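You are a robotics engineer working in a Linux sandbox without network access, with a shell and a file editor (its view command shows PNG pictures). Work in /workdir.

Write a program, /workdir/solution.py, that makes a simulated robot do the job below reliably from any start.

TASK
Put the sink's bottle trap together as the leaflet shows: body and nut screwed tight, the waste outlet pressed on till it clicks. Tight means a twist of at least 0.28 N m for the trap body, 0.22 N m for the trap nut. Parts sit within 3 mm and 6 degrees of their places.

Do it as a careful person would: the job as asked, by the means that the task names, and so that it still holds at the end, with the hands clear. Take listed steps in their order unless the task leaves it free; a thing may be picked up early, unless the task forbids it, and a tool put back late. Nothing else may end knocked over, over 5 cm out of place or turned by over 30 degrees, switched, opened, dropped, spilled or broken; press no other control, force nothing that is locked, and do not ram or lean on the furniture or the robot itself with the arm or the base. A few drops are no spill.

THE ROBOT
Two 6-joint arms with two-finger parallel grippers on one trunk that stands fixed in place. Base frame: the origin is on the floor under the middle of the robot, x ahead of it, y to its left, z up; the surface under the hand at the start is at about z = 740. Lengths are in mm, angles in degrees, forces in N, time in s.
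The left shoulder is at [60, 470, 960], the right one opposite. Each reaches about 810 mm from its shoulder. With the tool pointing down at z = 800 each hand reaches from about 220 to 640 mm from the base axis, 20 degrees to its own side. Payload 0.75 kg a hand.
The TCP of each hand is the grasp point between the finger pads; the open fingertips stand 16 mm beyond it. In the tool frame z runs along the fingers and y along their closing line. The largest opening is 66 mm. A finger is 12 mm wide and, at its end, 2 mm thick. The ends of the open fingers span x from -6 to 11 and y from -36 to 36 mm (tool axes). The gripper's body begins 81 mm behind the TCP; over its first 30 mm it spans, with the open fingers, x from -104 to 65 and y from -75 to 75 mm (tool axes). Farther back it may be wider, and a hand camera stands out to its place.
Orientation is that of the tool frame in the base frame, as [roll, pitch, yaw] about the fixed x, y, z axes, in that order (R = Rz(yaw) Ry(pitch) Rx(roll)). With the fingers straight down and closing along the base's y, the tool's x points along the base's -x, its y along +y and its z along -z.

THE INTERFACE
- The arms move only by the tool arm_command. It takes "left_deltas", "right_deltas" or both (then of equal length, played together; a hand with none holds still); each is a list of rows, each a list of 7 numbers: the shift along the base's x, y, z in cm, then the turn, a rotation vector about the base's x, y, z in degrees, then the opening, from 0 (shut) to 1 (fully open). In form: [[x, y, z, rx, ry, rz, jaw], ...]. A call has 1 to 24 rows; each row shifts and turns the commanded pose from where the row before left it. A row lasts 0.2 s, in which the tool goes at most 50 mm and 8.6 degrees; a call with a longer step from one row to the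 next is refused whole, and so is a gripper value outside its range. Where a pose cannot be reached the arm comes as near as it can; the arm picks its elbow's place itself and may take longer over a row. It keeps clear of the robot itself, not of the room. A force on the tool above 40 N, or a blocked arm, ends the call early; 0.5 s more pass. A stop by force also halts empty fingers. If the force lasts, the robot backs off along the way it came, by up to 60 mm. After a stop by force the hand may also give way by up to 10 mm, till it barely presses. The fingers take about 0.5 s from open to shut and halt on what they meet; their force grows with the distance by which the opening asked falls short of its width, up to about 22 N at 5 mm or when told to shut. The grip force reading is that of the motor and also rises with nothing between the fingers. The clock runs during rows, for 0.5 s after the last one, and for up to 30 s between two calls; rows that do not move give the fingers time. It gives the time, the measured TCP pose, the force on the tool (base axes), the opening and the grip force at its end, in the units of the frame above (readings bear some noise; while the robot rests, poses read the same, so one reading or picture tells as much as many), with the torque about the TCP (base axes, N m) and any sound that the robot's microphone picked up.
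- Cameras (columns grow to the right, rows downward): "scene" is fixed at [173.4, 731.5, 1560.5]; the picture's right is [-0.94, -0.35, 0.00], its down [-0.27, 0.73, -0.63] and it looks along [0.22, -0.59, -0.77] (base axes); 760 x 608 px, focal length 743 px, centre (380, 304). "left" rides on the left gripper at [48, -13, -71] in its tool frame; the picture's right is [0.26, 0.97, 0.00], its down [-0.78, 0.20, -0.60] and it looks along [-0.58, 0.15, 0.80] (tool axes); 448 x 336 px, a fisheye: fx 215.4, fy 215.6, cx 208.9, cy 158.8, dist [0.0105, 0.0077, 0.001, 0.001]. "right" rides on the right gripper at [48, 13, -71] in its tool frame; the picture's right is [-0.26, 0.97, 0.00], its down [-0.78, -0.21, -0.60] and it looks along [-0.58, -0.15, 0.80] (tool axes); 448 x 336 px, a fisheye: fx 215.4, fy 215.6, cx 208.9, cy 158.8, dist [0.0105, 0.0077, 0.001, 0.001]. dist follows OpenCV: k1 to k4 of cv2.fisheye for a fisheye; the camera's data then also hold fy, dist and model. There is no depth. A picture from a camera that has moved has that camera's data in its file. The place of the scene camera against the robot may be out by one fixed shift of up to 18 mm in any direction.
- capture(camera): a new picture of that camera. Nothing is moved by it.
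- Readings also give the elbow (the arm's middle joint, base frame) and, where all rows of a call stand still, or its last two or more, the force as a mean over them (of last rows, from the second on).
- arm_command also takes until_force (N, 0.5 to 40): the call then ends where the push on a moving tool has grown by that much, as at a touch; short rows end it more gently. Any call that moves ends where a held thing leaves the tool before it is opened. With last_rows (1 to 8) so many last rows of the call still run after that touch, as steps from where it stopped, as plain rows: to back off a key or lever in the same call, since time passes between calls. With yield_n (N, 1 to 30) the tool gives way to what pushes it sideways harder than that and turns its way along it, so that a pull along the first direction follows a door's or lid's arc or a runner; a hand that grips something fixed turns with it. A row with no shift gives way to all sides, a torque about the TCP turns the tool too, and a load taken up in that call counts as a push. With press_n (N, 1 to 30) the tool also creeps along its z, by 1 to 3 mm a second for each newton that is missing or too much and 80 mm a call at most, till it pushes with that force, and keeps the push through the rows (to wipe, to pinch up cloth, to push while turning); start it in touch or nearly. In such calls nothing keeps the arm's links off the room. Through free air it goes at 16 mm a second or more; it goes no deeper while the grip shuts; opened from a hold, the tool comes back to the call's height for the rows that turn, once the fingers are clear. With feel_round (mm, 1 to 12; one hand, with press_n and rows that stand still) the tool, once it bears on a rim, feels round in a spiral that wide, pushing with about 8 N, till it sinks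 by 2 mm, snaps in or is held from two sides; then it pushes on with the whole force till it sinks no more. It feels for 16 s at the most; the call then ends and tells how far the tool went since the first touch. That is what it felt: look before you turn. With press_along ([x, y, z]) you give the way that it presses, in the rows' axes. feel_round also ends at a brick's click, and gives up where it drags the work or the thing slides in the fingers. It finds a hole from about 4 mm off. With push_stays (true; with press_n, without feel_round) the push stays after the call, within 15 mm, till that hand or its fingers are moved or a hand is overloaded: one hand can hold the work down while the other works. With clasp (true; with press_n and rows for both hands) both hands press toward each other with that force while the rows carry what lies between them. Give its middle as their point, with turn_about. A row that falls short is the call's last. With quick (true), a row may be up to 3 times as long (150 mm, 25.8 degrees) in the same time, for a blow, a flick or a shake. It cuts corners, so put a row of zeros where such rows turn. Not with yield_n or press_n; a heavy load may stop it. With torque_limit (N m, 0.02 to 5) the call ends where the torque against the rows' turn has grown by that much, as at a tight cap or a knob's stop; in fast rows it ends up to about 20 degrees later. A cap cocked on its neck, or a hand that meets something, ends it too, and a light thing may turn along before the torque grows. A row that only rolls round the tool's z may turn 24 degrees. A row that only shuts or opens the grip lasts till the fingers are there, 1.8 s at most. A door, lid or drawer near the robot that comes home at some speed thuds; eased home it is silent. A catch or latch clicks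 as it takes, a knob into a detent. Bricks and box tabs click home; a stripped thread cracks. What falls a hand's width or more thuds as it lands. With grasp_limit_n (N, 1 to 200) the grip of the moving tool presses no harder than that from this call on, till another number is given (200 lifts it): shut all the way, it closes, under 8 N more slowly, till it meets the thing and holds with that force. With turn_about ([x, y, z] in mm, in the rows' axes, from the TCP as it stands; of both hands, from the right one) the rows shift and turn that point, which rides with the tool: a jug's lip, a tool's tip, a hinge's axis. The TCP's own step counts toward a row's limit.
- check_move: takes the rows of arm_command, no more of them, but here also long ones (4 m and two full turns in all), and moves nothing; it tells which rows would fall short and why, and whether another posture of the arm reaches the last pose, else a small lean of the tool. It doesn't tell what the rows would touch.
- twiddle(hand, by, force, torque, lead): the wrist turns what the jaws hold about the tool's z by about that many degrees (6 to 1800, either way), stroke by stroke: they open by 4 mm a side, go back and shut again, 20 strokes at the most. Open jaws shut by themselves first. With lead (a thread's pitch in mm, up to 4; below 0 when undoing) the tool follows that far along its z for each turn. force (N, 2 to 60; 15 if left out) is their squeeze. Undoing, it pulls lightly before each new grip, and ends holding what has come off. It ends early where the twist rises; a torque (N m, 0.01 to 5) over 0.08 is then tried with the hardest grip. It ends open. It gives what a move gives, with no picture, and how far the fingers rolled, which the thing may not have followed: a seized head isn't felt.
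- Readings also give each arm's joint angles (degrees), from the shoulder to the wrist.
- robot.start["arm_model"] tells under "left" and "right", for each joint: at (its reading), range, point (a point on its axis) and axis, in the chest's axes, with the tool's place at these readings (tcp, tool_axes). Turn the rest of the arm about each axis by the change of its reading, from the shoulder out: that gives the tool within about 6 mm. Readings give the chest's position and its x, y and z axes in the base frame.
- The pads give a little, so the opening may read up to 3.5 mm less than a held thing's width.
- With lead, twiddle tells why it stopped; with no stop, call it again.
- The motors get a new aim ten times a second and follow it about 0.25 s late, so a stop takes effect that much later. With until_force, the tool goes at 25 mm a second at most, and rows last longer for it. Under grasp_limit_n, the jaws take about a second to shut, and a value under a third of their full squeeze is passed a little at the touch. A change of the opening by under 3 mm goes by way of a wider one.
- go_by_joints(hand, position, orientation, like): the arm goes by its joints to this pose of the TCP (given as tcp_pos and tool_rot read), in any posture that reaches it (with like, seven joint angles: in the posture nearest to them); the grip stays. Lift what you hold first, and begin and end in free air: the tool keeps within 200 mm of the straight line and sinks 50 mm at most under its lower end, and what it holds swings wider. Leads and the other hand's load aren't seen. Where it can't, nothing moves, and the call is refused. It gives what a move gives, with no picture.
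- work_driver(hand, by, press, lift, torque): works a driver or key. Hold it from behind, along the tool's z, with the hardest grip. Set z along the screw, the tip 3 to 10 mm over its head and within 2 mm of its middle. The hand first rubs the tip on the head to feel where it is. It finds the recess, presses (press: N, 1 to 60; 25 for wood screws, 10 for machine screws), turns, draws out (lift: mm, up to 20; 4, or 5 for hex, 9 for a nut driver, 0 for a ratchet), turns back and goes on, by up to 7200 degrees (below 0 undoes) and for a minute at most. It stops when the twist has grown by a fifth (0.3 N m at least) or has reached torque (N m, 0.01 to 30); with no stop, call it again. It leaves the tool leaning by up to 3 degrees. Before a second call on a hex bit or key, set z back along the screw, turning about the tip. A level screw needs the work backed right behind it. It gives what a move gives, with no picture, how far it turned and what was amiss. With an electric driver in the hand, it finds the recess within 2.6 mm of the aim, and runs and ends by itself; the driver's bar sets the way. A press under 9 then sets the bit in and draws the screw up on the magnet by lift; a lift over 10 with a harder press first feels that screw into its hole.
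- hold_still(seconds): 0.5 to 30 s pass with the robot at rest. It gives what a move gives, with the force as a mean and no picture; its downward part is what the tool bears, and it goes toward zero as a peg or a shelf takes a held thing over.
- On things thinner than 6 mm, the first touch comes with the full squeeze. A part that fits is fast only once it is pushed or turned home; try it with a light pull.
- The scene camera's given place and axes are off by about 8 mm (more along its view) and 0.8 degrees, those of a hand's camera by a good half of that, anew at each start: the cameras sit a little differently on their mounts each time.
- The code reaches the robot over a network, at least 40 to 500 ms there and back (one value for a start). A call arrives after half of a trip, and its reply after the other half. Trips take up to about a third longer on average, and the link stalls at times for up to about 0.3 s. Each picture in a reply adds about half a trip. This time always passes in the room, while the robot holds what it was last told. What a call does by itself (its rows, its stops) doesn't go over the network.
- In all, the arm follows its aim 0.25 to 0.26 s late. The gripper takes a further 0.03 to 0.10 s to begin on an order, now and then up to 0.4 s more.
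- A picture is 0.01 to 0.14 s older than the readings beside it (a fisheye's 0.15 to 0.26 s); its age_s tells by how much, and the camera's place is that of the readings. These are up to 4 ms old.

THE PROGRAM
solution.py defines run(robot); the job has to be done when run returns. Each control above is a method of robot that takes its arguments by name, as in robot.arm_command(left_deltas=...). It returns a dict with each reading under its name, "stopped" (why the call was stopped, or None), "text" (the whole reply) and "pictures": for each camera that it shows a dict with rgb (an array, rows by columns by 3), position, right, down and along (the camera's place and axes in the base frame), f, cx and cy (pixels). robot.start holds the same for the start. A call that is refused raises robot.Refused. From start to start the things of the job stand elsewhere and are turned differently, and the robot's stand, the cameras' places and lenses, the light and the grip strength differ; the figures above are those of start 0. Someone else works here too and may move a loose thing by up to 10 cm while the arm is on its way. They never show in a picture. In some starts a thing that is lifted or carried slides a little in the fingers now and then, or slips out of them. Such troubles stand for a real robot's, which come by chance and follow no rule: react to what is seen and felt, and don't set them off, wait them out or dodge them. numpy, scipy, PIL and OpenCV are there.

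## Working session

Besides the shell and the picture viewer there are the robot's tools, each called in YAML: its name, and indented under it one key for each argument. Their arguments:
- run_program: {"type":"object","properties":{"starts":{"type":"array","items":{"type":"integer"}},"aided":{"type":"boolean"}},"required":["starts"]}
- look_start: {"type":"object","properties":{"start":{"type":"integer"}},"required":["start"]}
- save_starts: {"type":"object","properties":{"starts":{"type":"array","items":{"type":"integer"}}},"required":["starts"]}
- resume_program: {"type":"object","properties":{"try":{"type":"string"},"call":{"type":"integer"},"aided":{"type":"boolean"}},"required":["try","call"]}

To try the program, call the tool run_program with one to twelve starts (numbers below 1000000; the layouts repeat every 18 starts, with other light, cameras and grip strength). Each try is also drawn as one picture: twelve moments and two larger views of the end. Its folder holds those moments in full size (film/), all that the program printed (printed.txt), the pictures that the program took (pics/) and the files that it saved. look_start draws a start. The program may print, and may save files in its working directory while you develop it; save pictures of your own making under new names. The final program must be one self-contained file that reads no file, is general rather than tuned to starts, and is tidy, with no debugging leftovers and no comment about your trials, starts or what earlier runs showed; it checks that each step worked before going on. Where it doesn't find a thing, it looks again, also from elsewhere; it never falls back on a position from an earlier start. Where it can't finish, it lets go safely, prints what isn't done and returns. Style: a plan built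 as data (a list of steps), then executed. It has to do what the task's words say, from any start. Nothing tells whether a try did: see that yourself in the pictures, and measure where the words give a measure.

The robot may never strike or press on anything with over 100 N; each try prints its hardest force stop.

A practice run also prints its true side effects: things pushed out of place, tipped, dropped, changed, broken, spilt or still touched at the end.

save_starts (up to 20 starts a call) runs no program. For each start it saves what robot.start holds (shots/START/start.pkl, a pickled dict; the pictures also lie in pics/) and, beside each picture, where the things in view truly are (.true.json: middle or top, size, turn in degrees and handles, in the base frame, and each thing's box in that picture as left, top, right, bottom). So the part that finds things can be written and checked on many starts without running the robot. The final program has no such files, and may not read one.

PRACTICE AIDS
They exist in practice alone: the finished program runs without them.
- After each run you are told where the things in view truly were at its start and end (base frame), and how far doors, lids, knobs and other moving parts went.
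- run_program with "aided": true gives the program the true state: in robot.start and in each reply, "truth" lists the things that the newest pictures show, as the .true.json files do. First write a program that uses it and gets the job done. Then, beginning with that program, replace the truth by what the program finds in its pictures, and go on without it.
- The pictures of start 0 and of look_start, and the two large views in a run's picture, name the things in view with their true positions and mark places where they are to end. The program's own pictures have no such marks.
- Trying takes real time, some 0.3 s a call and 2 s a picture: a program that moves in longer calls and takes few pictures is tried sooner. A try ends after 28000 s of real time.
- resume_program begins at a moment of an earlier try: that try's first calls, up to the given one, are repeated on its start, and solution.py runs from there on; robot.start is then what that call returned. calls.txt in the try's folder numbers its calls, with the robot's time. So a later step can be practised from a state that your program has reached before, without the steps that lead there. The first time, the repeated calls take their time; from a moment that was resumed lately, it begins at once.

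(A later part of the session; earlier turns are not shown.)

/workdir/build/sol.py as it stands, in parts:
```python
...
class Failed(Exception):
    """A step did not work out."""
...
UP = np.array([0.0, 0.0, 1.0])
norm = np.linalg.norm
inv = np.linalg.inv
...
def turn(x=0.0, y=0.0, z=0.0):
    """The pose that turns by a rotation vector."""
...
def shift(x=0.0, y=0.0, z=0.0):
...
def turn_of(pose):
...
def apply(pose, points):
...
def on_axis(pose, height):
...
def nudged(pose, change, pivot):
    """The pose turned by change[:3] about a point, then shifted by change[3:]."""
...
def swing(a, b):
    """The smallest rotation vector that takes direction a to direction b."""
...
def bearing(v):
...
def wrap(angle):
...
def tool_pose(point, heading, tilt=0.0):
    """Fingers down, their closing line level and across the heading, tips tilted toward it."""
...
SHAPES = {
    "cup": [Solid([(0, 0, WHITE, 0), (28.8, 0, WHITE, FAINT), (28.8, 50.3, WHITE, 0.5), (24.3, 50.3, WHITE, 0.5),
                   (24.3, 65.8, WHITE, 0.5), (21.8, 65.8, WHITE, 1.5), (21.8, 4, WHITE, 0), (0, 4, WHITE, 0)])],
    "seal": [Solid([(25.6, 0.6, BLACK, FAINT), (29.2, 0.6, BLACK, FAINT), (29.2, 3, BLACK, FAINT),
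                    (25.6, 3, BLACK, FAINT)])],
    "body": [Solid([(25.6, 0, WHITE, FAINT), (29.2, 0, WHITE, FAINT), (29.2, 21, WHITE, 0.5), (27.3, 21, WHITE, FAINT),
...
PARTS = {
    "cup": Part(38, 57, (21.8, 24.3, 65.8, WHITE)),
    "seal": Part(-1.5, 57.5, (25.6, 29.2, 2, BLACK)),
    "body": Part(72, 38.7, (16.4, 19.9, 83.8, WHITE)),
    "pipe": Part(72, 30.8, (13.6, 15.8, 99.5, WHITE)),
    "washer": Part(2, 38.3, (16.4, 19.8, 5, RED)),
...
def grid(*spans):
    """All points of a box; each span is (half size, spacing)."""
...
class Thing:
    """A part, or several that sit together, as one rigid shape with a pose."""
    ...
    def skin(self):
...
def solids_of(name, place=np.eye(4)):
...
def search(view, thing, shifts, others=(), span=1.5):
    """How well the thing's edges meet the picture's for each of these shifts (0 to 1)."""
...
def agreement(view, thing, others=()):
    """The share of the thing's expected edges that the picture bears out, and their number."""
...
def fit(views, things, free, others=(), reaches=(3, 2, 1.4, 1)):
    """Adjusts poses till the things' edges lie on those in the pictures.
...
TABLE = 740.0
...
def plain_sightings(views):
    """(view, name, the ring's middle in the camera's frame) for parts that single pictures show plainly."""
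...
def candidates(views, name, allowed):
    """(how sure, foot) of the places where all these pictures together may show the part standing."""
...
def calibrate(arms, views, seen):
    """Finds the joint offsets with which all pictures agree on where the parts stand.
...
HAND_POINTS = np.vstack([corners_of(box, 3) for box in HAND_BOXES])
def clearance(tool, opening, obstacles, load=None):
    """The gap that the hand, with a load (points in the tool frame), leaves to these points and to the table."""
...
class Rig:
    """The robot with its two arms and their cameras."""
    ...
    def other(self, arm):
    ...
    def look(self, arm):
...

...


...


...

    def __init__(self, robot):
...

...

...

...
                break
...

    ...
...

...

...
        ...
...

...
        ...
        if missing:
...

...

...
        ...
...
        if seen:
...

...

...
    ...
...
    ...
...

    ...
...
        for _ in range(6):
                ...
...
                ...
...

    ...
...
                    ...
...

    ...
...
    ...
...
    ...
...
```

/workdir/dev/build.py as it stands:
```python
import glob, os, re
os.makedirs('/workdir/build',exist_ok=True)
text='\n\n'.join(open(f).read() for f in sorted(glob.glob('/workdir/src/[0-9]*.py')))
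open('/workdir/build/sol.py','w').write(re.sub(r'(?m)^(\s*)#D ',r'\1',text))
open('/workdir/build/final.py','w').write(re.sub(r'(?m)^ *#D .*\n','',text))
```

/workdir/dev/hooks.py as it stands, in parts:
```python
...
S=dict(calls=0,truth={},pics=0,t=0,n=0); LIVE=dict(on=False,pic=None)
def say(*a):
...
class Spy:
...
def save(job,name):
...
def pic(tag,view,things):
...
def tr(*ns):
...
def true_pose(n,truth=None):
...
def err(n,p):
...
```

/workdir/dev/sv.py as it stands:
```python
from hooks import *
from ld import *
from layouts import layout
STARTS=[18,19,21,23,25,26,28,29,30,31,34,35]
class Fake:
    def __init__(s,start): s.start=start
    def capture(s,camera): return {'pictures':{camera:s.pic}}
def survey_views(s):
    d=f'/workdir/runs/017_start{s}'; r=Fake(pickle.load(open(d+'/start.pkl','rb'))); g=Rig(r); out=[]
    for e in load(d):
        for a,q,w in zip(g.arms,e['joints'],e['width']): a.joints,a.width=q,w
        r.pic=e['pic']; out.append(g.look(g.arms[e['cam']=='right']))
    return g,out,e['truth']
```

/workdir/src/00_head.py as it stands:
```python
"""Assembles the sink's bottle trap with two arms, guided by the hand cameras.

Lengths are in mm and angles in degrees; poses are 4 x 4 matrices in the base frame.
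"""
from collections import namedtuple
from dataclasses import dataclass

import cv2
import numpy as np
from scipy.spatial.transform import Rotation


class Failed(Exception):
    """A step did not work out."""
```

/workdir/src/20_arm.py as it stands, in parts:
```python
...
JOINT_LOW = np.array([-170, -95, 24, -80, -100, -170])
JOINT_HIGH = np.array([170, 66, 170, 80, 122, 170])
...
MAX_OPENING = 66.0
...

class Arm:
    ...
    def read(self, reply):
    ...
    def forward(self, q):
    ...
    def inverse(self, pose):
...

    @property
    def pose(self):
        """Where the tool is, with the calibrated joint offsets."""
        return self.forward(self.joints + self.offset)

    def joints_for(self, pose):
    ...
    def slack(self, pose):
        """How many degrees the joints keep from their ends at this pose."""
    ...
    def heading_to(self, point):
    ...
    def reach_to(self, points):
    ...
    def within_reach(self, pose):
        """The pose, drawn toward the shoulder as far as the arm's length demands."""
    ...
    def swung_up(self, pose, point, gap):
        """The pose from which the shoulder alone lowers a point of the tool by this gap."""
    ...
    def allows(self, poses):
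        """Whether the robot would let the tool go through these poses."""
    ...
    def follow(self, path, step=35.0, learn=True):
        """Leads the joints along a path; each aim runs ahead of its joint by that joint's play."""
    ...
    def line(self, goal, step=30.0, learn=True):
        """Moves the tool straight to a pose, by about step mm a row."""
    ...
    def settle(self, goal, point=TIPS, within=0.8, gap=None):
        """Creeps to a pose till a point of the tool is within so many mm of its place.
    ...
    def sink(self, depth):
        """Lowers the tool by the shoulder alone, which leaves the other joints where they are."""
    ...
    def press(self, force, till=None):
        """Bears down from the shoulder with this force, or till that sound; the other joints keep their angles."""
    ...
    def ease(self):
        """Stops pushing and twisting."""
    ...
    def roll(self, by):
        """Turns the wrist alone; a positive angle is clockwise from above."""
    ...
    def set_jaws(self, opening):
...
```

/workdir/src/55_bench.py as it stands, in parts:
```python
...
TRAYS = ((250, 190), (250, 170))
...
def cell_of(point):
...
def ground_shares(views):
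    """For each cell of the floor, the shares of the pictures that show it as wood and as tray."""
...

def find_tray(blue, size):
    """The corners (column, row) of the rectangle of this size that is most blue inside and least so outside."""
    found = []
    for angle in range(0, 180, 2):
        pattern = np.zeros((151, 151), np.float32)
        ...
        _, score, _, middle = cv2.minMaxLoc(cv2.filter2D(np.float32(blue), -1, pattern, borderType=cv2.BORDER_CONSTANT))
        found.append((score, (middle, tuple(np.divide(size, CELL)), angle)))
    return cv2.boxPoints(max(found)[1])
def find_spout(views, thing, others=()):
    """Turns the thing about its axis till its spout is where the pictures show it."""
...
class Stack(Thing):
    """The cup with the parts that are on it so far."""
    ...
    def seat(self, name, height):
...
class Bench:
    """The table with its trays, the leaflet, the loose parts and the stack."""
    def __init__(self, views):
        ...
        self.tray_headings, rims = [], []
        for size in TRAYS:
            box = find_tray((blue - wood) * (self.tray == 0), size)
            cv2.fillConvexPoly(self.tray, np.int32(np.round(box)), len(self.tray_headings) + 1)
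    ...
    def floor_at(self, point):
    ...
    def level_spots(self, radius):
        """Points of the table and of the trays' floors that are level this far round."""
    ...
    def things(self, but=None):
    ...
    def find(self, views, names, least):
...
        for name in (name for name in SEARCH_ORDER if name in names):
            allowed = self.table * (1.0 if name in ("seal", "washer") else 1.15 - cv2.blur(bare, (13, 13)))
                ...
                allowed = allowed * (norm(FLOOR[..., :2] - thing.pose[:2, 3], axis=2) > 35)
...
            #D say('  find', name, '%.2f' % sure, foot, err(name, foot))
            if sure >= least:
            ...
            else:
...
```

```bash
cd /workdir && cat > src/60_handling.py <<'E'
# ---------------------------------------------------------------- looking, picking up and carrying

# Tool poses (x, y, z, heading, tilt) from which the left hand's camera covers its share of the table.
LOOKOUTS = [(430, 440, 960, -100, -20), (490, 420, 960, -70, -20), (380, 150, 940, -90, 5), (350, 110, 950, -50, 10),
            (310, 50, 960, 90, -25), (410, 100, 950, 100, -25), (450, 260, 960, 30, -15), (340, 230, 950, -20, -20)]
MIRROR_Y = 80
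TILTS = (0, 8, 16, 24, 31)
LEAST_GAP, GOOD_GAP = 7.0, 25.0
Grasp = namedtuple("Grasp", "cost arm tilt heading goal_heading")


def holding_pose(name, foot, heading, tilt):
    """The tool pose that holds a part standing at this point."""
    height = PARTS[name].grip + (6 * np.sin(np.radians(tilt)) if name == "washer" else 0)
    return tool_pose(foot + height * UP, heading, tilt) @ shift(*-(ON_AXIS if name in ("body", "nut") else TIPS))


def opening_for(name):
    return np.clip(PARTS[name].width + 18, 45, MAX_OPENING)


def upright(pose, height=0.0):
    """The pose stood upright about the point at this height on its axis."""
    return nudged(pose, np.r_[swing(pose[:3, 2], UP), 0, 0, 0], on_axis(pose, height))


class Handler:
    """Finds parts and moves them about without touching anything else."""

    def __init__(self, robot):
        self.rig = Rig(robot)
        self.bench = None

    def obstacles(self, arm, but=None):
        other_hand = apply(self.rig.other(arm).pose, HAND_POINTS)
        return np.vstack([self.bench.obstacles(but), other_hand]) if self.bench else other_hand

    def travel(self, arm, goal):
        """Moves through free air to a pose, no higher than the things on the table demand."""
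        obstacles = self.obstacles(arm, arm.load)
        load = Thing(arm.load.solids, arm.grip).skin() if arm.load else None
        lowest = TIPS[None] if load is None else load

        def gap(tool):
            return min(clearance(tool, arm.width if arm.load else arm.opening, obstacles, load),
                       apply(tool, lowest)[:, 2].min() - TABLE)

        ends = [(pose, gap(pose)) for pose in (arm.pose, goal)]
        options = []
        for level in min(arm.pose[2, 3], goal[2, 3]) + np.arange(0, 300, 20):
            raised = [arm.joints_for(arm.within_reach(shift(z=level - pose[2, 3]) @ pose))
                      for pose, _ in ends if level > pose[2, 3] + 1]
            corners = np.clip([arm.joints, *raised, arm.joints_for(goal)], JOINT_LOW - 3, JOINT_HIGH + 3)
            path = [q for a, b in zip(corners, corners[1:])
                    for q in np.linspace(a, b, int(np.abs((b - a) / (3, 3, 4, 7, 5, 7)).max()) + 2)]
            spare = min(gap(tool) - min(GOOD_GAP, *(g - 4 + 0.25 * norm((tool - pose)[:3, 3]) for pose, g in ends))
                        for tool in (arm.forward(q + arm.offset) for q in path))
            options.append((spare, path))
            if spare >= 0 or level > 1060:
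                break
        #D say('  travel', arm.side, goal[:3, 3], 'level %.0f' % level, 'spare %.0f' % max(o[0] for o in options), 'ends %.0f %.0f' % (ends[0][1], ends[1][1]))
        arm.follow(max(options, key=lambda option: option[0])[1][1:], 45.0)

    def park(self, arm):
        rest = tool_pose((300, 380 * np.sign(arm.shoulder[1]), 1000), 0, -15)
        if norm((arm.pose - rest)[:3, 3]) > 25:
            self.travel(arm, rest)

    def look_round(self, arm):
        """Pictures of this arm's share of the table."""
        self.park(self.rig.other(arm))
        views = []
        for x, y, z, heading, tilt in LOOKOUTS:
            side = np.sign(arm.shoulder[1])
            pose = tool_pose((x, MIRROR_Y + side * (y - MIRROR_Y), z), side * heading, tilt)
            while clearance(pose, MAX_OPENING, self.obstacles(arm)) < GOOD_GAP and pose[2, 3] < 1060:
                pose = arm.within_reach(shift(z=20) @ pose)
            self.travel(arm, pose)
            views.append(self.rig.look(arm))
        self.park(arm)
        return views + [self.rig.look(arm)]

    def look_at(self, point):
        """Pictures of one place, from three sides."""
        arm = min(self.rig.arms, key=lambda arm: arm.reach_to(point))
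        self.park(self.rig.other(arm))
        views = []
        for turned in (-50, 0, 50):
            for height in (120, 170, 270):
                pose = arm.within_reach(tool_pose(point, arm.heading_to(point) + turned) @ shift(70, 0, -height))
                if clearance(pose, MAX_OPENING, self.obstacles(arm)) >= GOOD_GAP and arm.inverse(pose)[4] > 15:
                    if arm.slack(pose) > 0 and arm.allows([pose]):
                        self.travel(arm, pose)
                        views.append(self.rig.look(arm))
                    break
        return views

    def survey(self):
        """Calibrates the arms on what their cameras show, and maps the table."""
        views = [view for arm in self.rig.arms for view in self.look_round(arm)]
        seen = plain_sightings(views)
        if any(sum(view.arm is arm for view, _, _ in seen) < 4 for arm in self.rig.arms):
            raise Failed("too few parts are in view")
        calibrate(self.rig.arms, views, seen)
        #D say('offsets', [(a.offset, sum(v.arm is a for v, _, _ in seen)) for a in self.rig.arms])
        self.bench = Bench(views)
        self.find_parts(list(PARTS), views)

    def find_parts(self, names, views):
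        """Enters these parts in the map; where the pictures leave doubt, it takes closer ones."""
        doubtful = self.bench.find(views, names, 0.64)
        for name, places in doubtful.items():
            for place in places[:3]:
                if name not in self.bench.parts:
                    self.bench.find(self.look_at(place), [name], 0.56)
        missing = [name for name in names if name not in self.bench.parts]
        if missing:
            raise Failed(f"no {' and no '.join(missing)} can be seen standing on the table")

    def find_again(self, name):
        """Looks for a part that isn't where it was."""
        last = self.bench.floor_at(self.bench.parts.pop(name).pose[:3, 3]) if name in self.bench.parts else None
        if last is None or self.bench.find(self.look_at(last), [name], 0.66):
            self.find_parts([name], [view for arm in self.rig.arms for view in self.look_round(arm)])

    def sight_part(self, arm, name, reach):
        """Corrects a loose part's pose from a close picture; tells whether the part was there."""
        view, known = self.rig.look(arm), self.bench.parts[name]
        thing, others, height = Thing(known.solids, known.pose), self.bench.things(known), PARTS[name].ring[2]
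        shifts = grid((reach, 1), (reach, 1), (2, 2))
        thing.pose = shift(*shifts[search(view, thing, shifts, others).argmax()]) @ thing.pose
        fit([view], [thing], [(thing, thing.pose @ shift(z=height), [1.2, 1.2, 6, 5, 5, 3])], others)
        seen = agreement(view, thing, others)[0] > 0.55
        #D say('  sight', name, 'moved', on_axis(thing.pose, height) - on_axis(known.pose, height), err(name, thing.pose), 'q %.2f %d' % agreement(view, thing, others)); pic(name, view, [thing])
        if seen:
            known.pose = thing.pose
        return seen

    def best_heading(self, arm, name, foot, tilt, rise, obstacles, turns):
        """(cost, heading) of the best way to hold a part at this foot, coming from so much higher."""
        options = [(np.inf, 0.0)]
        for turned in turns:
            heading = arm.heading_to(foot) + turned
            low = holding_pose(name, foot, heading, tilt)
            high = shift(z=rise) @ low
            if min(arm.slack(low), arm.slack(high)) > 0 and arm.joints_for(low)[4] > 13:
                gap = min(clearance(pose, opening_for(name), obstacles) for pose in (low, (low + high) / 2, high))
                if gap >= LEAST_GAP:
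                    stretch = max(0, 42 - arm.joints_for(high)[2]) / 12
                    options.append((abs(turned) / 70 + max(0, GOOD_GAP - gap) ** 2 / 60 + stretch, heading))
        return min(options)

    def grasps(self, name, foot, goal, rise, tilts=TILTS):
        """The ways, best first, to take a part from this foot to a goal onto which it is lowered by rise."""
        bench, found = self.bench, []
        obstacles = bench.obstacles(bench.parts.get(name))
        at_goal = obstacles[norm(obstacles[:, :2] - goal[:2], axis=1) > 35]
        for arm in self.rig.arms:
            turns = np.arange(-160, 161, 16)
            if name == "seal" and foot[2] > bench.floor_at(foot)[2] + 4:
                sticks = bench.tray_headings[int(bench.tray[cell_of(foot)]) - 1]
                turns = turns[np.abs(wrap(2 * (arm.heading_to(foot) + turns - sticks))) < 50]
            for tilt in tilts:
                put, goal_heading = self.best_heading(arm, name, goal, tilt, rise, at_goal, range(-60, 61, 20))
                if put < np.inf:
                    clear = SHAPES[name][0].height - PARTS[name].grip + 25
                    take, heading = self.best_heading(arm, name, foot, tilt, clear, obstacles, turns)
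                    found.append(Grasp(take + put + tilt / 10, arm, tilt, heading, goal_heading))
        return sorted((grasp for grasp in found if grasp.cost < np.inf), key=lambda grasp: grasp.cost)

    def pick(self, name, grasp):
        """Picks a part up; tells whether it still stood where the grasp was planned."""
        arm, thing, part = grasp.arm, self.bench.parts[name], PARTS[name]
        clear = SHAPES[name][0].height - part.grip

        def above(gap):
            return holding_pose(name, upright(thing.pose, part.grip)[:3, 3] + gap * UP, grasp.heading, grasp.tilt)

        self.park(self.rig.other(arm))
        arm.opening = MAX_OPENING
        self.travel(arm, above(clear + 25))
        if not self.sight_part(arm, name, 16):
            return False
        arm.opening = opening_for(name)
        arm.line(above(clear + 8), 8)
        arm.settle(above(clear + 8), within=1.5)
        if not self.sight_part(arm, name, 4):
            return False
        arm.line(above(1), 5)
        arm.settle(above(0))
        arm.set_jaws(0)
        #D say('  shut', name, arm.width, 'miss', (arm.pose - above(0))[:3, 3], 'F', arm.force)
        arm.load, arm.grip = thing, inv(arm.pose) @ thing.pose
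        arm.grip[1, 3] -= on_axis(arm.grip, part.grip)[1]
        self.check_hold(arm, name)
        arm.line(above(15), 5)
        self.check_hold(arm, name)
        return True

    @staticmethod
    def check_hold(arm, name):
        if abs(arm.width - PARTS[name].width) > 3.5:
            raise Failed(f"the {name} is not in the fingers")

    def carrier(self, name):
        return next((arm for arm in self.rig.arms if arm.load and arm.load is self.bench.parts.get(name)), None)

    def fetch(self, name, goal, rise, tilts=TILTS):
        """Gets a part into a hand that can take it to the goal, by way of a free spot if no hand reaches both."""
        for _ in range(6):
            if name not in self.bench.parts:
                self.find_again(name)
            foot = self.bench.parts[name].pose[:3, 3]
            spot, grasp = None, self.first_allowed(name, foot, self.grasps(name, foot, goal, rise, tilts))
            if not grasp:
                spot, grasp = self.stopover(name, foot, goal, rise, tilts)
            #D say('  grasp', name, grasp.arm.side, 'cost %.1f tilt %d heading %.0f goal %.0f' % (grasp.cost, *grasp[2:]), 'spot', spot, tr(name))
            if not self.pick(name, grasp):
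                self.find_again(name)
            elif spot is None:
                return grasp
            else:
                self.set_down(grasp.arm, name, spot, grasp.goal_heading)
        raise Failed(f"the {name} could not be picked up")

    def first_allowed(self, name, foot, grasps):
        for grasp in grasps:
            self.park(self.rig.other(grasp.arm))
            if grasp.arm.allows([holding_pose(name, foot, grasp.heading, grasp.tilt)]):
                return grasp
        return None

    def stopover(self, name, foot, goal, rise, tilts):
        """A free spot from which the part can be taken to its goal, and the grasp that gets it there."""
        spots = self.bench.level_spots(SHAPES[name][0].radius + 8)
        for thing in self.bench.things(self.bench.parts[name]):
            spots = spots[norm(spots[:, None, :2] - thing.skin()[::3, :2], axis=2).min(1) > 75]
        spots = spots[np.argsort(np.max([arm.reach_to(spots) for arm in self.rig.arms], 0) + (spots[:, 0] < 290) * 500)]
        for spot in spots[:400:4]:
            if self.grasps(name, spot, goal, rise, tilts):
                grasp = self.first_allowed(name, foot, self.grasps(name, foot, spot, 20))
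                if grasp:
                    return spot, grasp
        raise Failed(f"no hand can get at the {name}")

    @staticmethod
    def carrying_pose(arm, foot, heading, axis=UP):
        """The tool pose that stands the load at this foot along an axis."""
        to_tool = inv(arm.grip)
        return shift(*foot) @ turn(*swing(UP, axis)) @ turn(z=heading + 90 - bearing(to_tool[:, 1])) @ to_tool

    @staticmethod
    def touch_down(arm, depth):
        """Sinks by about this depth, till the load rests on something."""
        arm.sink(depth + 1)
        for _ in range(6):
            if arm.force[2] > 4.5:
                break
            arm.sink(2.5)

    def let_go(self, arm, opening, rise):
        arm.ease()
        if arm.load:
            arm.load.pose = upright(arm.pose @ arm.grip)
        arm.load = None
        try:
            arm.set_jaws(opening)
        except Failed:
            arm.set_jaws(opening)
        arm.line(arm.within_reach(shift(z=rise) @ arm.pose), 10)

    def set_down(self, arm, name, foot, heading):
        """Stands the held part on the table."""
        self.travel(arm, self.carrying_pose(arm, foot + 20 * UP, heading))
        self.check_hold(arm, name)
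        arm.line(arm.swung_up(self.carrying_pose(arm, foot, heading), arm.grip[:3, 3], 6), 5)
        self.touch_down(arm, 5)
        self.let_go(arm, opening_for(name), SHAPES[name][0].height - PARTS[name].grip + 20)
        if not self.sight_part(arm, name, 8):
            self.find_again(name)
E
cat > src/70_assembly.py <<'E'
# ---------------------------------------------------------------- putting the trap together

SCREWING_REACH = 562.0
STROKE = 320.0
SIDE_TILT, SIDE_HEIGHT, SIDE_POINT = 74.0, 33.0, np.array([2.5, 0.0, 7.0])
SIDE_WAY = ((70, 90), (60, 20), (36, 4), (0, 0))


def side_pose(arm, foot, back=0.0, up=0.0):
    """The tool pose that holds the cup from the side, or one on the way there."""
    heading = arm.heading_to(foot)
    return tool_pose(foot + apply(turn(z=heading), (-back, 0, SIDE_HEIGHT + up)), heading, SIDE_TILT) @ shift(*-SIDE_POINT)


class Fitter(Handler):
    """The steps of the job."""

    def lift_for_holder(self, holder, foot, obstacles):
        """How far the stack has to be lifted off this foot for that hand to get at the cup."""
        for lift in range(26, 110, 12):
            poses = [side_pose(holder, foot + lift * UP, *stage) for stage in SIDE_WAY]
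            if all(holder.slack(pose) > 0 and holder.joints_for(pose)[4] < -10
                   and clearance(pose, MAX_OPENING, obstacles) > 11 for pose in poses):
                return lift
        return np.inf

    def choose_site(self):
        """A level place with room round it where one hand can screw while the other holds."""
        bench, arms = self.bench, self.rig.arms
        cup = bench.parts["cup"]
        spots = bench.level_spots(46)
        reach = np.array([arm.reach_to(spots) for arm in arms])
        usable = (spots[:, 0] >= 350) & (reach.min(0) < SCREWING_REACH - 8) & (reach.min(0) > 330) & (reach.max(0) < 760)
        spots, reach = spots[usable], reach[:, usable]
        cost = np.maximum(reach - 540, 0).sum(0) / 45 + (spots[:, 0] < 365) * 0.5
        nearest = np.argmin([arm.reach_to(bench.parts["body"].pose[:3, 3]) for arm in arms])
        cost += 2.0 * (reach[nearest] > SCREWING_REACH)
        for thing in bench.things(cup):
            gap = norm(spots[:, None, :2] - thing.skin()[:, :2], axis=2).min(1)
            cost += (np.maximum(100 - gap, 0) / 25) ** 2 + 50 * (gap < 48)
        obstacles, options = bench.obstacles(cup), []
        for k in np.argsort(cost)[:120:2]:
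            lift = self.lift_for_holder(arms[reach[:, k].argmax()], spots[k], obstacles)
            options.append((cost[k] + lift / 30, k))
        if min(options, default=(np.inf,))[0] > 50:
            raise Failed("there is no room on the table to work in")
        #D say('site', spots[min(options)[1]], 'cost %.1f %.1f' % (cost[min(options)[1]], min(options)[0]), 'reach', reach[:, min(options)[1]])
        return spots[min(options)[1]]

    def stand_cup(self):
        """Stands the cup where both hands can work on it."""
        site = self.choose_site()
        grasp = self.fetch("cup", site, 20)
        self.set_down(grasp.arm, "cup", site, grasp.goal_heading)
        if norm(self.bench.parts["cup"].pose[:2, 3] - site[:2]) > 15:
            raise Failed("the cup doesn't stand where it was put")
        self.bench.stack = Stack(self.bench.parts.pop("cup").pose)

    def sight_load(self, view, name):
        """Corrects how the held part sits in the fingers."""
        arm, others = view.arm, [self.bench.stack]
        thing, tips = arm.load, arm.pose @ shift(*TIPS)
        thing.pose = arm.pose @ arm.grip
        shifts = grid((6, 0.5), (1, 0.5), (8, 1)) @ tips[:3, :3].T
        score = search(view, thing, shifts, others) - 0.004 * norm(shifts, axis=1)
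        thing.pose = shift(*shifts[score.argmax()]) @ thing.pose
        fit([view], [thing], [(thing, tips, [1, 3, 3, 1.5, 0.6, 1.5])], others)
        #D d = inv(arm.pose) @ thing.pose @ inv(arm.grip); say('  load', name, 'change', turn_of(d), apply(d, TIPS) - TIPS, 'q %.2f %d' % agreement(view, thing, others))
        arm.grip = inv(arm.pose) @ thing.pose
        view.around = [Thing(thing.solids, thing.pose)]

    def sight_stack(self, arm, views, reach, depth, load=None):
        """Corrects the stack's pose, off by up to reach sideways and depth in height, from one more picture."""
        stack, view = self.bench.stack, self.rig.look(arm)
        if load:
            self.sight_load(view, load)
        #D before = on_axis(stack.pose, stack.top)
        if not views:
            stack.pose = upright(stack.pose, stack.top)
        shifts = grid((reach, 0.8), (reach, 0.8), (depth, 2))
        score = search(view, stack, shifts) - 0.001 * norm(shifts, axis=1)
        stack.pose = shift(*shifts[score.argmax()]) @ stack.pose
        fit([*views, view], [stack],
            [(stack, stack.pose @ shift(z=stack.top), [0.4, 0.4, 4, 3, 3, min(depth, 2)])]
            + [(earlier, earlier.pose, [0.08, 0.08, 0.1, 0.15, 0.15, 0.15]) for earlier in views])
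        views.append(view)
        #D say('  stack moved', on_axis(stack.pose, stack.top) - before, err('cup', stack.pose), 'q', *['%.2f/%d' % agreement(v, stack) for v in views], 'rel' if load else '', self.offset_of_load(arm) if load else '', true_pose(load)[:3, 3] - true_pose('cup')[:3, 3] if load and 'cup' in S['truth'] else ''); pic(load or 'stack', view, [stack, *view.around])
        return agreement(view, stack)[0]

    def offset_of_load(self, arm):
        """Where the load's foot is from the stack's foot, with z along the stack."""
        stack = self.bench.stack
        return apply(turn(*swing(stack.pose[:3, 2], UP)), (arm.pose @ arm.grip - stack.pose)[:3, 3])

    def put_on(self, name, rim, seat, tilts=TILTS):
        """Fetches a part, leads its foot past a rim and lowers it onto its seat; returns the arm, still holding."""
        stack = self.bench.stack
        grasp = self.fetch(name, on_axis(stack.pose, seat), stack.top - seat + 22, tilts)
        arm, views = grasp.arm, []

        def at(height):
            return self.carrying_pose(arm, on_axis(stack.pose, height), grasp.goal_heading, stack.pose[:3, 2])

        def height():
            return self.offset_of_load(arm)[2]

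        back = apply(turn(z=grasp.goal_heading), (-25, 0, 0))
        self.travel(arm, arm.within_reach(shift(*back) @ at(stack.top + 32)))
        self.check_hold(arm, name)
        if self.sight_stack(arm, views, 14, 6, name) < 0.4:
            raise Failed("the stack is not where it was")
        if rim < stack.top - 5:
            arm.line(at(stack.top + 10), 8)
            self.sight_stack(arm, views, 2, 1, name)
            arm.settle(at(stack.top + 8), arm.grip[:3, 3], 1.5)
        for _ in range(6):
            arm.line(arm.swung_up(at(rim - 1), arm.grip[:3, 3], 14), 6)
            self.sight_stack(arm, views, 2 if views else 8, 1, name)
            arm.sink(height() - rim - 6)
            arm.settle(at(rim - 1), arm.grip[:3, 3], 1.0, gap=5)
            self.sight_stack(arm, views, 0, 1, name)
            arm.settle(at(rim - 1), arm.grip[:3, 3], 0.6, gap=5)
            #D say('  hover', self.offset_of_load(arm))
            arm.sink(height() - rim + 6)
            #D say('  entered', self.offset_of_load(arm), 'rim', rim, 'F', arm.force)
            if height() < max(rim - 3.5, seat + 2):
                break
            arm.sink(3)
            #D say('  again', self.offset_of_load(arm), 'F', arm.force); self.sight_stack(arm, [], 3, 0.3, name)
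            if height() < rim - 3.5:
                break
            views = []
        else:
            raise Failed(f"the {name} doesn't go on")
        if height() > seat + 10:
            arm.line(at(seat + 6), 4, learn=False)
        self.touch_down(arm, height() - seat)
        #D self.rig.look(arm); say('  seated', self.offset_of_load(arm), 'F', arm.force, tr(name, 'cup'))
        if abs(height() - seat) > 12:
            raise Failed(f"the {name} doesn't go down to its seat")
        stack.seat(name, height() if abs(height() - seat) > 2 else seat)
        del self.bench.parts[name]
        return arm

    def leave_stack(self, arm, name):
        """Lets go of a part on the stack and looks whether it stays in its place."""
        stack = self.bench.stack
        self.let_go(arm, opening_for(name), stack.top - stack.seats[name] - PARTS[name].grip + 14)
        arm.set_jaws(MAX_OPENING)
        views = []
        self.sight_stack(arm, views, 10, 0.5)
        #D part = Thing(solids_of(name), stack.pose @ shift(z=stack.seats[name])); say('  left', name, 'q %.2f %d' % agreement(views[0], part, [stack]), tr(name, 'cup'))

    def insert(self, name, rim, seat):
        self.leave_stack(self.put_on(name, rim, seat), name)

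    def press_on(self, name, rim, rest, seat):
        arm = self.put_on(name, rim, rest)
        self.rig.heard = ""
        arm.press(32, till="click")
        #D self.rig.look(arm); say('  pressed', self.offset_of_load(arm), self.rig.heard, tr(name, 'pipe', 'cup'))
        self.bench.stack.seat(name, seat)
        self.leave_stack(arm, name)

    def screwing_arm(self):
        return min(self.rig.arms, key=lambda arm: arm.reach_to(self.bench.stack.pose[:3, 3]))

    def axis_pose(self, arm, height, rolled):
        """The tool on the stack's axis with its tips at this height and the wrist rolled that far."""
        stack = self.bench.stack
        return (shift(*on_axis(stack.pose, height)) @ turn(*swing(UP, stack.pose[:3, 2]))
                @ tool_pose((0, 0, 0), arm.heading_to(stack.pose[:3, 3]) - rolled) @ shift(*-ON_AXIS))

    def rolled(self, arm):
        """How far the hand is turned clockwise from facing away from its shoulder."""
        return wrap(arm.heading_to(arm.pose[:3, 3]) + 90 - bearing(arm.pose[:, 1]))

    def grip_from_above(self, arm, height):
        arm.line(self.axis_pose(arm, height + 0.5, self.rolled(arm)), 6)
        arm.settle(self.axis_pose(arm, height, self.rolled(arm)), ON_AXIS, 1.0)
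        arm.set_jaws(0)

    def screw_on(self, name, rim, rest, seat, tilts):
        """Sets a part on its thread and turns it down; pressing keeps the cup from turning along."""
        stack = self.bench.stack
        arm = self.put_on(name, rim, rest, tilts)
        if arm.pose[2, 2] > -0.997:
            self.leave_stack(arm, name)
            arm = self.screwing_arm()
            self.park(self.rig.other(arm))
            arm.opening = MAX_OPENING
            self.travel(arm, self.axis_pose(arm, stack.top + 14, -STROKE / 2))
            self.sight_stack(arm, [], 14, 6)
            self.grip_from_above(arm, stack.seats[name] + PARTS[name].grip)
        arm.load = None
        for _ in range(5):
            self.check_hold(arm, name)
            arm.press(14)
            before = arm.pose[2, 3]
            arm.roll(STROKE / 2 - self.rolled(arm))
            #D self.rig.look(arm); say('  stroke drop %.1f' % (before - arm.pose[2, 3]), 'F', arm.force, 'Mz', arm.moment[2], tr(name, 'cup'))
            arm.ease()
            stack.seat(name, max(seat, stack.seats[name] - np.clip(before - arm.pose[2, 3], 0, 2.7)))
            stack.pose = shift(*(apply(arm.pose, ON_AXIS) - stack.pose[:3, 3])[:2]) @ upright(stack.pose)
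            self.let_go(arm, MAX_OPENING, 0)
            arm.roll(-STROKE / 2 - self.rolled(arm))
            self.sight_stack(arm, [], 4, 0.3)
            if _ < 4:
                self.grip_from_above(arm, stack.seats[name] + PARTS[name].grip)
        arm.line(arm.within_reach(self.axis_pose(arm, stack.top + 14, self.rolled(arm))), 10)

    def tighten(self, name, height, twist):
        """Lifts the stack by a screwed part and twists that against the other hand, which holds the cup."""
        stack, arm = self.bench.stack, self.screwing_arm()
        holder, views = self.rig.other(arm), []
        self.park(holder)
        for rolled in (-120, 0, 120):
            self.travel(arm, self.axis_pose(arm, stack.top + 14, rolled))
            self.sight_stack(arm, views, 0 if views else 14, 1 if views else 6)
        find_spout(views, stack)
        #D say('  spout', err('body', stack.pose @ shift(z=56)))
        foot = stack.pose[:3, 3].copy()
        lift = self.lift_for_holder(holder, self.bench.floor_at(foot), self.bench.obstacles(stack))
        #D say('  lift', lift)
        if lift == np.inf:
            raise Failed("there is no room to hold the cup")
        facing = arm.heading_to(foot) + 180
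        arm.roll(np.clip(wrap(facing - bearing(stack.pose[:, 0])), -168, 168) - self.rolled(arm))
        self.sight_stack(arm, [], 2, 0.5)
        self.grip_from_above(arm, stack.seats[name] + height)
        #D say('  gripped', arm.width)
        arm.load, arm.grip = stack, inv(arm.pose) @ stack.pose
        arm.line(arm.within_reach(shift(z=lift) @ arm.pose), 6)
        arm.roll(wrap(facing - holder.heading_to(foot)) - 20 - self.rolled(arm))
        arm.roll(8)
        friction = arm.moment[2]
        stack.pose = arm.pose @ arm.grip
        self.hold_cup(holder)
        reached = 0.0
        for _ in range(25):
            arm.roll(3)
            reached = max(reached, arm.moment[2] - friction)
            #D say('   twist Mz %.2f fr %.2f lag %.2f' % (arm.moment[2], friction, arm.aim[5] - arm.joints[5]), 'holder', holder.moment[2], arm.width, holder.width)
            if reached >= twist + 0.14:
                break
        #D self.rig.look(holder); say('  twisted', tr(name, 'body', 'cup'))
        arm.ease()
        self.release_cup(holder)
        arm.line(shift(*foot + 5 * UP - (arm.pose @ arm.grip)[:3, 3]) @ arm.pose, 5)
        self.touch_down(arm, 4)
        self.let_go(arm, MAX_OPENING, stack.top - stack.seats[name] - height + 14)
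        self.sight_stack(arm, [], 8, 2)
        if reached < twist + 0.03:
            raise Failed(f"the {name} is not tight")

    def hold_cup(self, arm):
        stack, views = self.bench.stack, []
        arm.opening = MAX_OPENING
        self.travel(arm, side_pose(arm, stack.pose[:3, 3], *SIDE_WAY[0]))
        for stage in SIDE_WAY[1:-1]:
            arm.line(side_pose(arm, stack.pose[:3, 3], *stage), 12)
            self.sight_stack(arm, views, 3 if views else 14, 2 if views else 10)
        arm.settle(side_pose(arm, stack.pose[:3, 3], *SIDE_WAY[-2]), SIDE_POINT, 1.5)
        arm.line(side_pose(arm, stack.pose[:3, 3]), 6)
        arm.settle(side_pose(arm, stack.pose[:3, 3]), SIDE_POINT, 1.2)
        arm.set_jaws(0)
        #D say('  holder', arm.width, arm.force)
        self.check_hold(arm, "cup")

    def release_cup(self, arm):
        foot = self.bench.stack.pose[:3, 3]
        self.let_go(arm, MAX_OPENING, 0)
        for stage in SIDE_WAY[1::-1]:
            arm.line(side_pose(arm, foot, *stage), 10)
        self.park(arm)
E
cat > src/90_plan.py <<'E'
# ---------------------------------------------------------------- the plan

# Heights are those of the part's foot over the cup's: where it meets the rim, rests at first and sits in the end.
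Step = namedtuple("Step", "title action details")
PLAN = [
    Step("find the parts", Fitter.survey, {}),
    Step("stand the cup ready", Fitter.stand_cup, {}),
    Step("lay the seal on the cup", Fitter.insert, dict(name="seal", rim=66, seat=52)),
    Step("screw the body on", Fitter.screw_on, dict(name="body", rim=66, rest=65, seat=56, tilts=(0,))),
    Step("tighten the body", Fitter.tighten, dict(name="body", height=50, twist=0.28)),
    Step("put the pipe in", Fitter.insert, dict(name="pipe", rim=140, seat=96)),
    Step("slide the washer down the pipe", Fitter.insert, dict(name="washer", rim=196, seat=139)),
    Step("screw the nut on", Fitter.screw_on, dict(name="nut", rim=175, rest=139, seat=126, tilts=TILTS)),
    Step("tighten the nut", Fitter.tighten, dict(name="nut", height=9, twist=0.22)),
    Step("press the outlet on", Fitter.press_on, dict(name="outlet", rim=196, rest=188, seat=179)),
    Step("put the sieve in", Fitter.insert, dict(name="sieve", rim=222, seat=198)),
]
E
python3 - <<'E'
p='src/55_bench.py'; s=open(p).read()
s=s.replace('''        """Enters those of these parts that the pictures show at least so surely."""
        bare = sum(ground_shares(views))
''','''        """Enters the parts that the pictures show at least so surely; gives the likeliest places of the others."""
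        if not views:
            return {name: [] for name in names}
        bare, doubtful = sum(ground_shares(views)), {}
''')
s=s.replace('''            sure, foot = max(candidates(views, name, allowed), key=lambda found: found[0], default=(0, None))
''','''            found = sorted(candidates(views, name, allowed), key=lambda candidate: -candidate[0])
            sure, foot = found[0] if found else (0, None)
''')
s+='''            else:
                doubtful[name] = [foot for _, foot in found]
        return doubtful
'''
open(p,'w').write(s)
p='src/20_arm.py'; s=open(p).read()
s=s.replace("TIPS = np.array([2.5, 0.0, 16.0])","TIPS, ON_AXIS = np.array([2.5, 0.0, 16.0]), np.array([0.0, 0.0, 16.0])")
s=s.replace('''    @property
    def rolled(self):
        return self.sense * self.aim[5]

''','')
open(p,'w').write(s)
E
python3 dev/build.py; cat > dev/t8.py <<'E'
from sv import *
g,V,T=survey_views(19); H=Fitter.__new__(Fitter); H.rig=g
H.first_allowed=lambda n,f,G:G[0] if G else None
for s in STARTS:
    t=time.time(); H.bench=B=pickle.load(open(f'/tmp/bench{s}.pkl','rb')); site=H.choose_site(); out=f'  {s}:'
    for n,seat,top,fin in[('cup',0,0,0),('seal',52,66,52),('body',65,66,56),('pipe',96,140,96),('washer',139,196,139),('nut',139,196,126),('outlet',188,196,179),('sieve',198,222,198)]:
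        f=B.parts[n].pose[:3,3]; a=(site+seat*UP,top-seat+22,(0,) if n=='body' else TILTS); G=H.grasps(n,f,*a)
        if not G:
            try: sp,G=H.stopover(n,f,*a); out+=f' VIA{sp[:2]}{G.arm.side[0]}{G.tilt}/{G.cost:.0f}'; G=H.grasps(n,sp,*a)
            except Failed as e: out+=f' FAIL {n}'
        if G: G=G[0]; out+=f' {n[:3]} {G.arm.side[0]}{G.tilt}/{G.cost:.0f}'
        del B.parts[n]
        if n=='cup': B.stack=Stack(shift(*site)@turn(z=max(g.arms,key=lambda a:a.reach_to(site)).heading_to(site)))
        else: B.stack.seat(n,fin)
    print(out,'%.0fs'%(time.time()-t))
E
cd dev; python3 t8.py
```

```text
site [400. 120. 740.] cost 3.2 5.7 reach [488. 681.]
  18: cup l0/0 sea l0/3 bod l0/0 pip l0/0 was l0/0 nut r31/5 out l0/0 sie l0/1 2s
site [370. 220. 740.] cost 6.9 8.9 reach [398.2 756.4]
  19: cup l0/0 sea l8/5 bod l0/0 pip l0/0 was l0/1 VIA[290.   0.]r0/1 nut l0/1 VIA[290.   0.]r0/0 out l0/0 sie l16/3 2s
site [390. -60. 744.] cost 3.9 5.9 reach [624.3 526.3]
  21: cup l16/2 sea l16/5 VIA[290.   0.]l0/0 bod r0/0 pip r0/0 was l24/4 nut r24/6 out l24/3 sie r0/1 2s
site [380.  60. 740.] cost 3.2 4.5 reach [520.1 619.1]
  23: cup l0/0 sea l0/3 bod l0/0 pip r24/2 was l16/3 nut l16/2 out r24/3 sie l8/1 1s
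site [350.   0. 744.] cost 1.0 2.3 reach [552.3 552.3]
  25: cup l0/0 sea l0/2 bod l0/0 pip l8/1 was l8/1 nut l24/5 out r8/1 sie l8/1 1s
site [ 350. -180.  740.] cost 6.3 7.2 reach [711.8 410.1]Traceback (most recent call last):
  File "/workdir/dev/t8.py", line 7, in <module>
    f=B.parts[n].pose[:3,3]; a=(site+seat*UP,top-seat+22,(0,) if n=='body' else TILTS); G=H.grasps(n,f,*a)
      ~~~~~~~^^^
KeyError: 'outlet'
```

```bash
cd /workdir && python3 - <<'E'
p='src/55_bench.py'; s=open(p).read()
s=s.replace('''def find_tray(blue, size):
    """The corners (column, row) of the rectangle of this size that is most blue inside and least so outside."""
    found = []
    for angle in range(0, 180, 2):''','''def find_tray(blue):
    """The corners (column, row) of the tray-sized rectangle that is most blue inside and least so outside."""
    found = []
    for size, angle in product(TRAYS, range(0, 180, 2)):''')
s=s.replace("found.append((score, (middle","found.append((score / pattern.clip(0).sum(), (middle")
s=s.replace('''        for size in TRAYS:
            box = find_tray((blue - wood) * (self.tray == 0), size)''','''        for _ in TRAYS:
            box = find_tray((blue - wood) * (self.tray == 0))''')
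open(p,'w').write(s)
p='src/00_head.py'; s=open(p).read()
s=s.replace("from dataclasses import dataclass","from itertools import product")
open(p,'w').write(s)
E
cat > dev/main.py <<'E'
from hooks import *
import traceback
def main(robot,state=None,last=99):
    robot=Spy(robot); first=0
    if state:
        job,s=pickle.load(open(f'/workdir/runs/{state[0]}/state_{state[1]}.pkl','rb')); S.update(s); job.rig.robot=robot; first=state[1]
    else: job=Fitter(robot); pickle.dump(robot.start,open('start.pkl','wb'))
    for k,step in list(enumerate(PLAN))[first:last]:
        say(f'=== {k} {step.title} t={S["t"]:.0f} cpu={time.process_time():.0f}'); save(job,k)
        try: sol.carry_out(job,step) if hasattr(sol,'carry_out') else step.action(job,**step.details)
        except Exception: say(traceback.format_exc()[-700:]); print('failed at',k); return
    say(f'=== END t={S["t"]:.0f} cpu={time.process_time():.0f}')
E
cat > solution.py <<'E'
import sys; sys.path.insert(0,'/workdir/dev')
from main import *
def run(robot): main(robot)
E
python3 dev/build.py; cd dev; python3 t6.py | sed 's/gauge.*trays//' | cut -c1-70 | sed -n '1p;6,7p'; sed -i 's/for s in STARTS:/for s in STARTS[6:]:/' t8.py; python3 t8.py
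```

```text
18 missing set()  [ 1.7 -1.1] 0 1.02 [2.7 0.9] 1 1.03
26 missing {'outlet'}  [ 3.8 -7.5] 0 1.14 [-2.2  0. ] -0 1.02
28 missing set()  [1.2 0.3] 0 1.02 [ 2.8 -0.2] -0 1.02
site [ 400. -180.  744.] cost 6.3 8.0 reach [733.6 446.9]
  28: cup r24/2 VIA[ 290. -100.]l16/9 sea r0/3 VIA[ 290. -100.]l8/1 bod r0/0 pip r0/0 VIA[290.   0.]l0/1 was r0/0 nut r24/3 out r16/2 sie r8/1 2s
site [350.   0. 740.] cost 1.0 1.9 reach [552.3 552.3]
  29: cup l8/1 sea l0/3 bod l0/0 pip r8/1 was l0/1 nut r8/1 out r16/2 sie l8/1 1s
site [ 350. -160.  744.] cost 6.0 7.3 reach [693.5 424.5]
  30: cup r31/4 sea l31/6 VIA[390.  10.]l0/0 bod r0/1 pip r16/2 was r16/2 nut r0/0 out r0/0 sie r0/0 1s
site [400.  60. 740.] cost 3.5 4.4 reach [532.6 629.7]
  31: cup l0/0 sea l0/3 bod l0/0 pip r24/2 was l8/2 nut l24/4 out r24/3 sie l16/2 2s
site [350. 180. 740.] cost 4.7 5.5 reach [410.1 711.8]
  34: cup l0/0 sea l0/3 bod l0/0 pip l16/2 was l0/0 VIA[290.   0.]r0/1 nut l0/0 out l8/1 sie l16/2 2s
site [350.  10. 744.] cost 1.0 2.3 reach [543.8 560.8]
  35: cup l0/0 sea l8/4 bod l0/0 pip r31/3 was l0/1 nut r8/1 out l8/1 sie l8/1 1s
```

run_program:
  starts: [7,5,0]
  aided: true

```text
start 7: the program ran to its end; ended at 176 s after 101 calls; force stops 0; side effects: trap body is still touched; trap body does not stay where it was left; picture: runs/018_start7/film.png
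truly, at the start (base frame, mm): trap cup middle [296.0, 178.0, 773.0], turned 90.0 degrees; black trap seal middle [260.0, 400.0, 754.0], turned -83.0 degrees; inlet pipe middle [455.0, 187.0, 790.0], turned 140.0 degrees; red washer middle [318.0, 321.0, 748.0], turned -104.0 degrees; waste sieve middle [405.0, 115.0, 758.0], turned 129.0 degrees; trap body middle [359.0, 500.0, 782.0], turned -135.0 degrees; trap nut middle [527.0, 24.0, 752.0], turned 100.0 degrees; waste outlet middle [444.0, -146.0, 761.0], turned 6.0 degrees; blue tray middle [358.0, -25.0, 746.0], turned -90.0 degrees; blue tray middle [329.0, 373.0, 746.0], turned -83.0 degrees; bottle trap leaflet middle [661.0, 312.0, 873.0], turned -106.0 degrees
truly, at the end (base frame, mm): trap cup middle [348.0, 0.0, 777.0], turned 83.0 degrees; black trap seal middle [348.0, 1.0, 798.0], turned -58.0 degrees; inlet pipe middle [455.0, 187.0, 790.0], turned 140.0 degrees; red washer middle [318.0, 321.0, 748.0], turned -104.0 degrees; waste sieve middle [405.0, 115.0, 758.0], turned 129.0 degrees; trap body middle [317.0, 25.0, 877.0], turned 159.0 degrees; trap nut middle [527.0, 24.0, 752.0], turned 100.0 degrees; waste outlet middle [444.0, -146.0, 761.0], turned 6.0 degrees; blue tray middle [358.0, -25.0, 746.0], turned -90.0 degrees; blue tray middle [329.0, 373.0, 746.0], turned -83.0 degrees; bottle trap leaflet middle [661.0, 312.0, 873.0], turned -106.0 degrees
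failed at 3

start 5: the program ran to its end; ended at 194 s after 93 calls; force stops 0; side effects: trap body is still touched; picture: runs/018_start5/film.png
truly, at the start (base frame, mm): trap cup middle [432.0, 115.0, 773.0], turned 38.0 degrees; black trap seal middle [349.0, 396.0, 754.0], turned -83.0 degrees; inlet pipe middle [449.0, -57.0, 794.0], turned -59.0 degrees; red washer middle [336.0, 138.0, 744.0], turned -15.0 degrees; waste sieve middle [536.0, 182.0, 758.0], turned -159.0 degrees; trap body middle [369.0, 306.0, 786.0], turned 166.0 degrees; trap nut middle [380.0, -85.0, 756.0], turned -168.0 degrees; waste outlet middle [553.0, -36.0, 761.0], turned -108.0 degrees; blue tray middle [408.0, -70.0, 746.0], turned -76.0 degrees; blue tray middle [418.0, 370.0, 746.0], turned -83.0 degrees
truly, at the end (base frame, mm): trap cup middle [382.0, 61.0, 773.0], turned 29.0 degrees; black trap seal middle [382.0, 61.0, 794.0], turned -72.0 degrees; inlet pipe middle [449.0, -57.0, 794.0], turned -59.0 degrees; red washer middle [336.0, 138.0, 744.0], turned -15.0 degrees; waste sieve middle [536.0, 182.0, 758.0], turned -159.0 degrees; trap body middle [353.0, 90.0, 877.0], turned 141.0 degrees; trap nut middle [380.0, -85.0, 756.0], turned -168.0 degrees; waste outlet middle [553.0, -36.0, 761.0], turned -108.0 degrees; blue tray middle [408.0, -70.0, 746.0], turned -76.0 degrees; blue tray middle [418.0, 370.0, 746.0], turned -83.0 degrees; bottle trap leaflet middle [698.0, 295.0, 873.0], turned -95.0 degrees
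failed at 3

start 0: the program ran to its end; ended at 219 s after 107 calls; force stops 0; side effects: trap body is still touched; picture: runs/018_start0/film.png
truly, at the start (base frame, mm): trap cup middle [391.0, 164.0, 773.0], turned -10.0 degrees; black trap seal middle [328.0, 378.0, 754.0], turned -81.0 degrees; inlet pipe middle [531.0, 203.0, 790.0], turned 147.0 degrees; red washer middle [274.0, 160.0, 744.0], turned -125.0 degrees; waste sieve middle [518.0, 131.0, 758.0], turned 79.0 degrees; trap body middle [450.0, 327.0, 786.0], turned 83.0 degrees; trap nut middle [331.0, -172.0, 752.0], turned 65.0 degrees; waste outlet middle [322.0, 17.0, 765.0], turned -52.0 degrees; blue tray middle [408.0, -25.0, 746.0], turned -90.0 degrees; blue tray middle [397.0, 353.0, 746.0], turned -81.0 degrees; bottle trap leaflet middle [678.0, 355.0, 873.0], turned -88.0 degrees
truly, at the end (base frame, mm): trap cup middle [395.0, 105.0, 773.0], turned -16.0 degrees; black trap seal middle [395.0, 105.0, 794.0], turned -64.0 degrees; inlet pipe middle [531.0, 203.0, 790.0], turned 147.0 degrees; red washer middle [274.0, 160.0, 744.0], turned -125.0 degrees; waste sieve middle [518.0, 131.0, 758.0], turned 79.0 degrees; trap body middle [383.0, 137.0, 878.0], turned 58.0 degrees; trap nut middle [331.0, -172.0, 752.0], turned 65.0 degrees; waste outlet middle [322.0, 17.0, 765.0], turned -52.0 degrees; blue tray middle [408.0, -25.0, 746.0], turned -90.0 degrees; blue tray middle [397.0, 353.0, 746.0], turned -81.0 degrees; bottle trap leaflet middle [678.0, 355.0, 873.0], turned -88.0 degrees
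failed at 3
```

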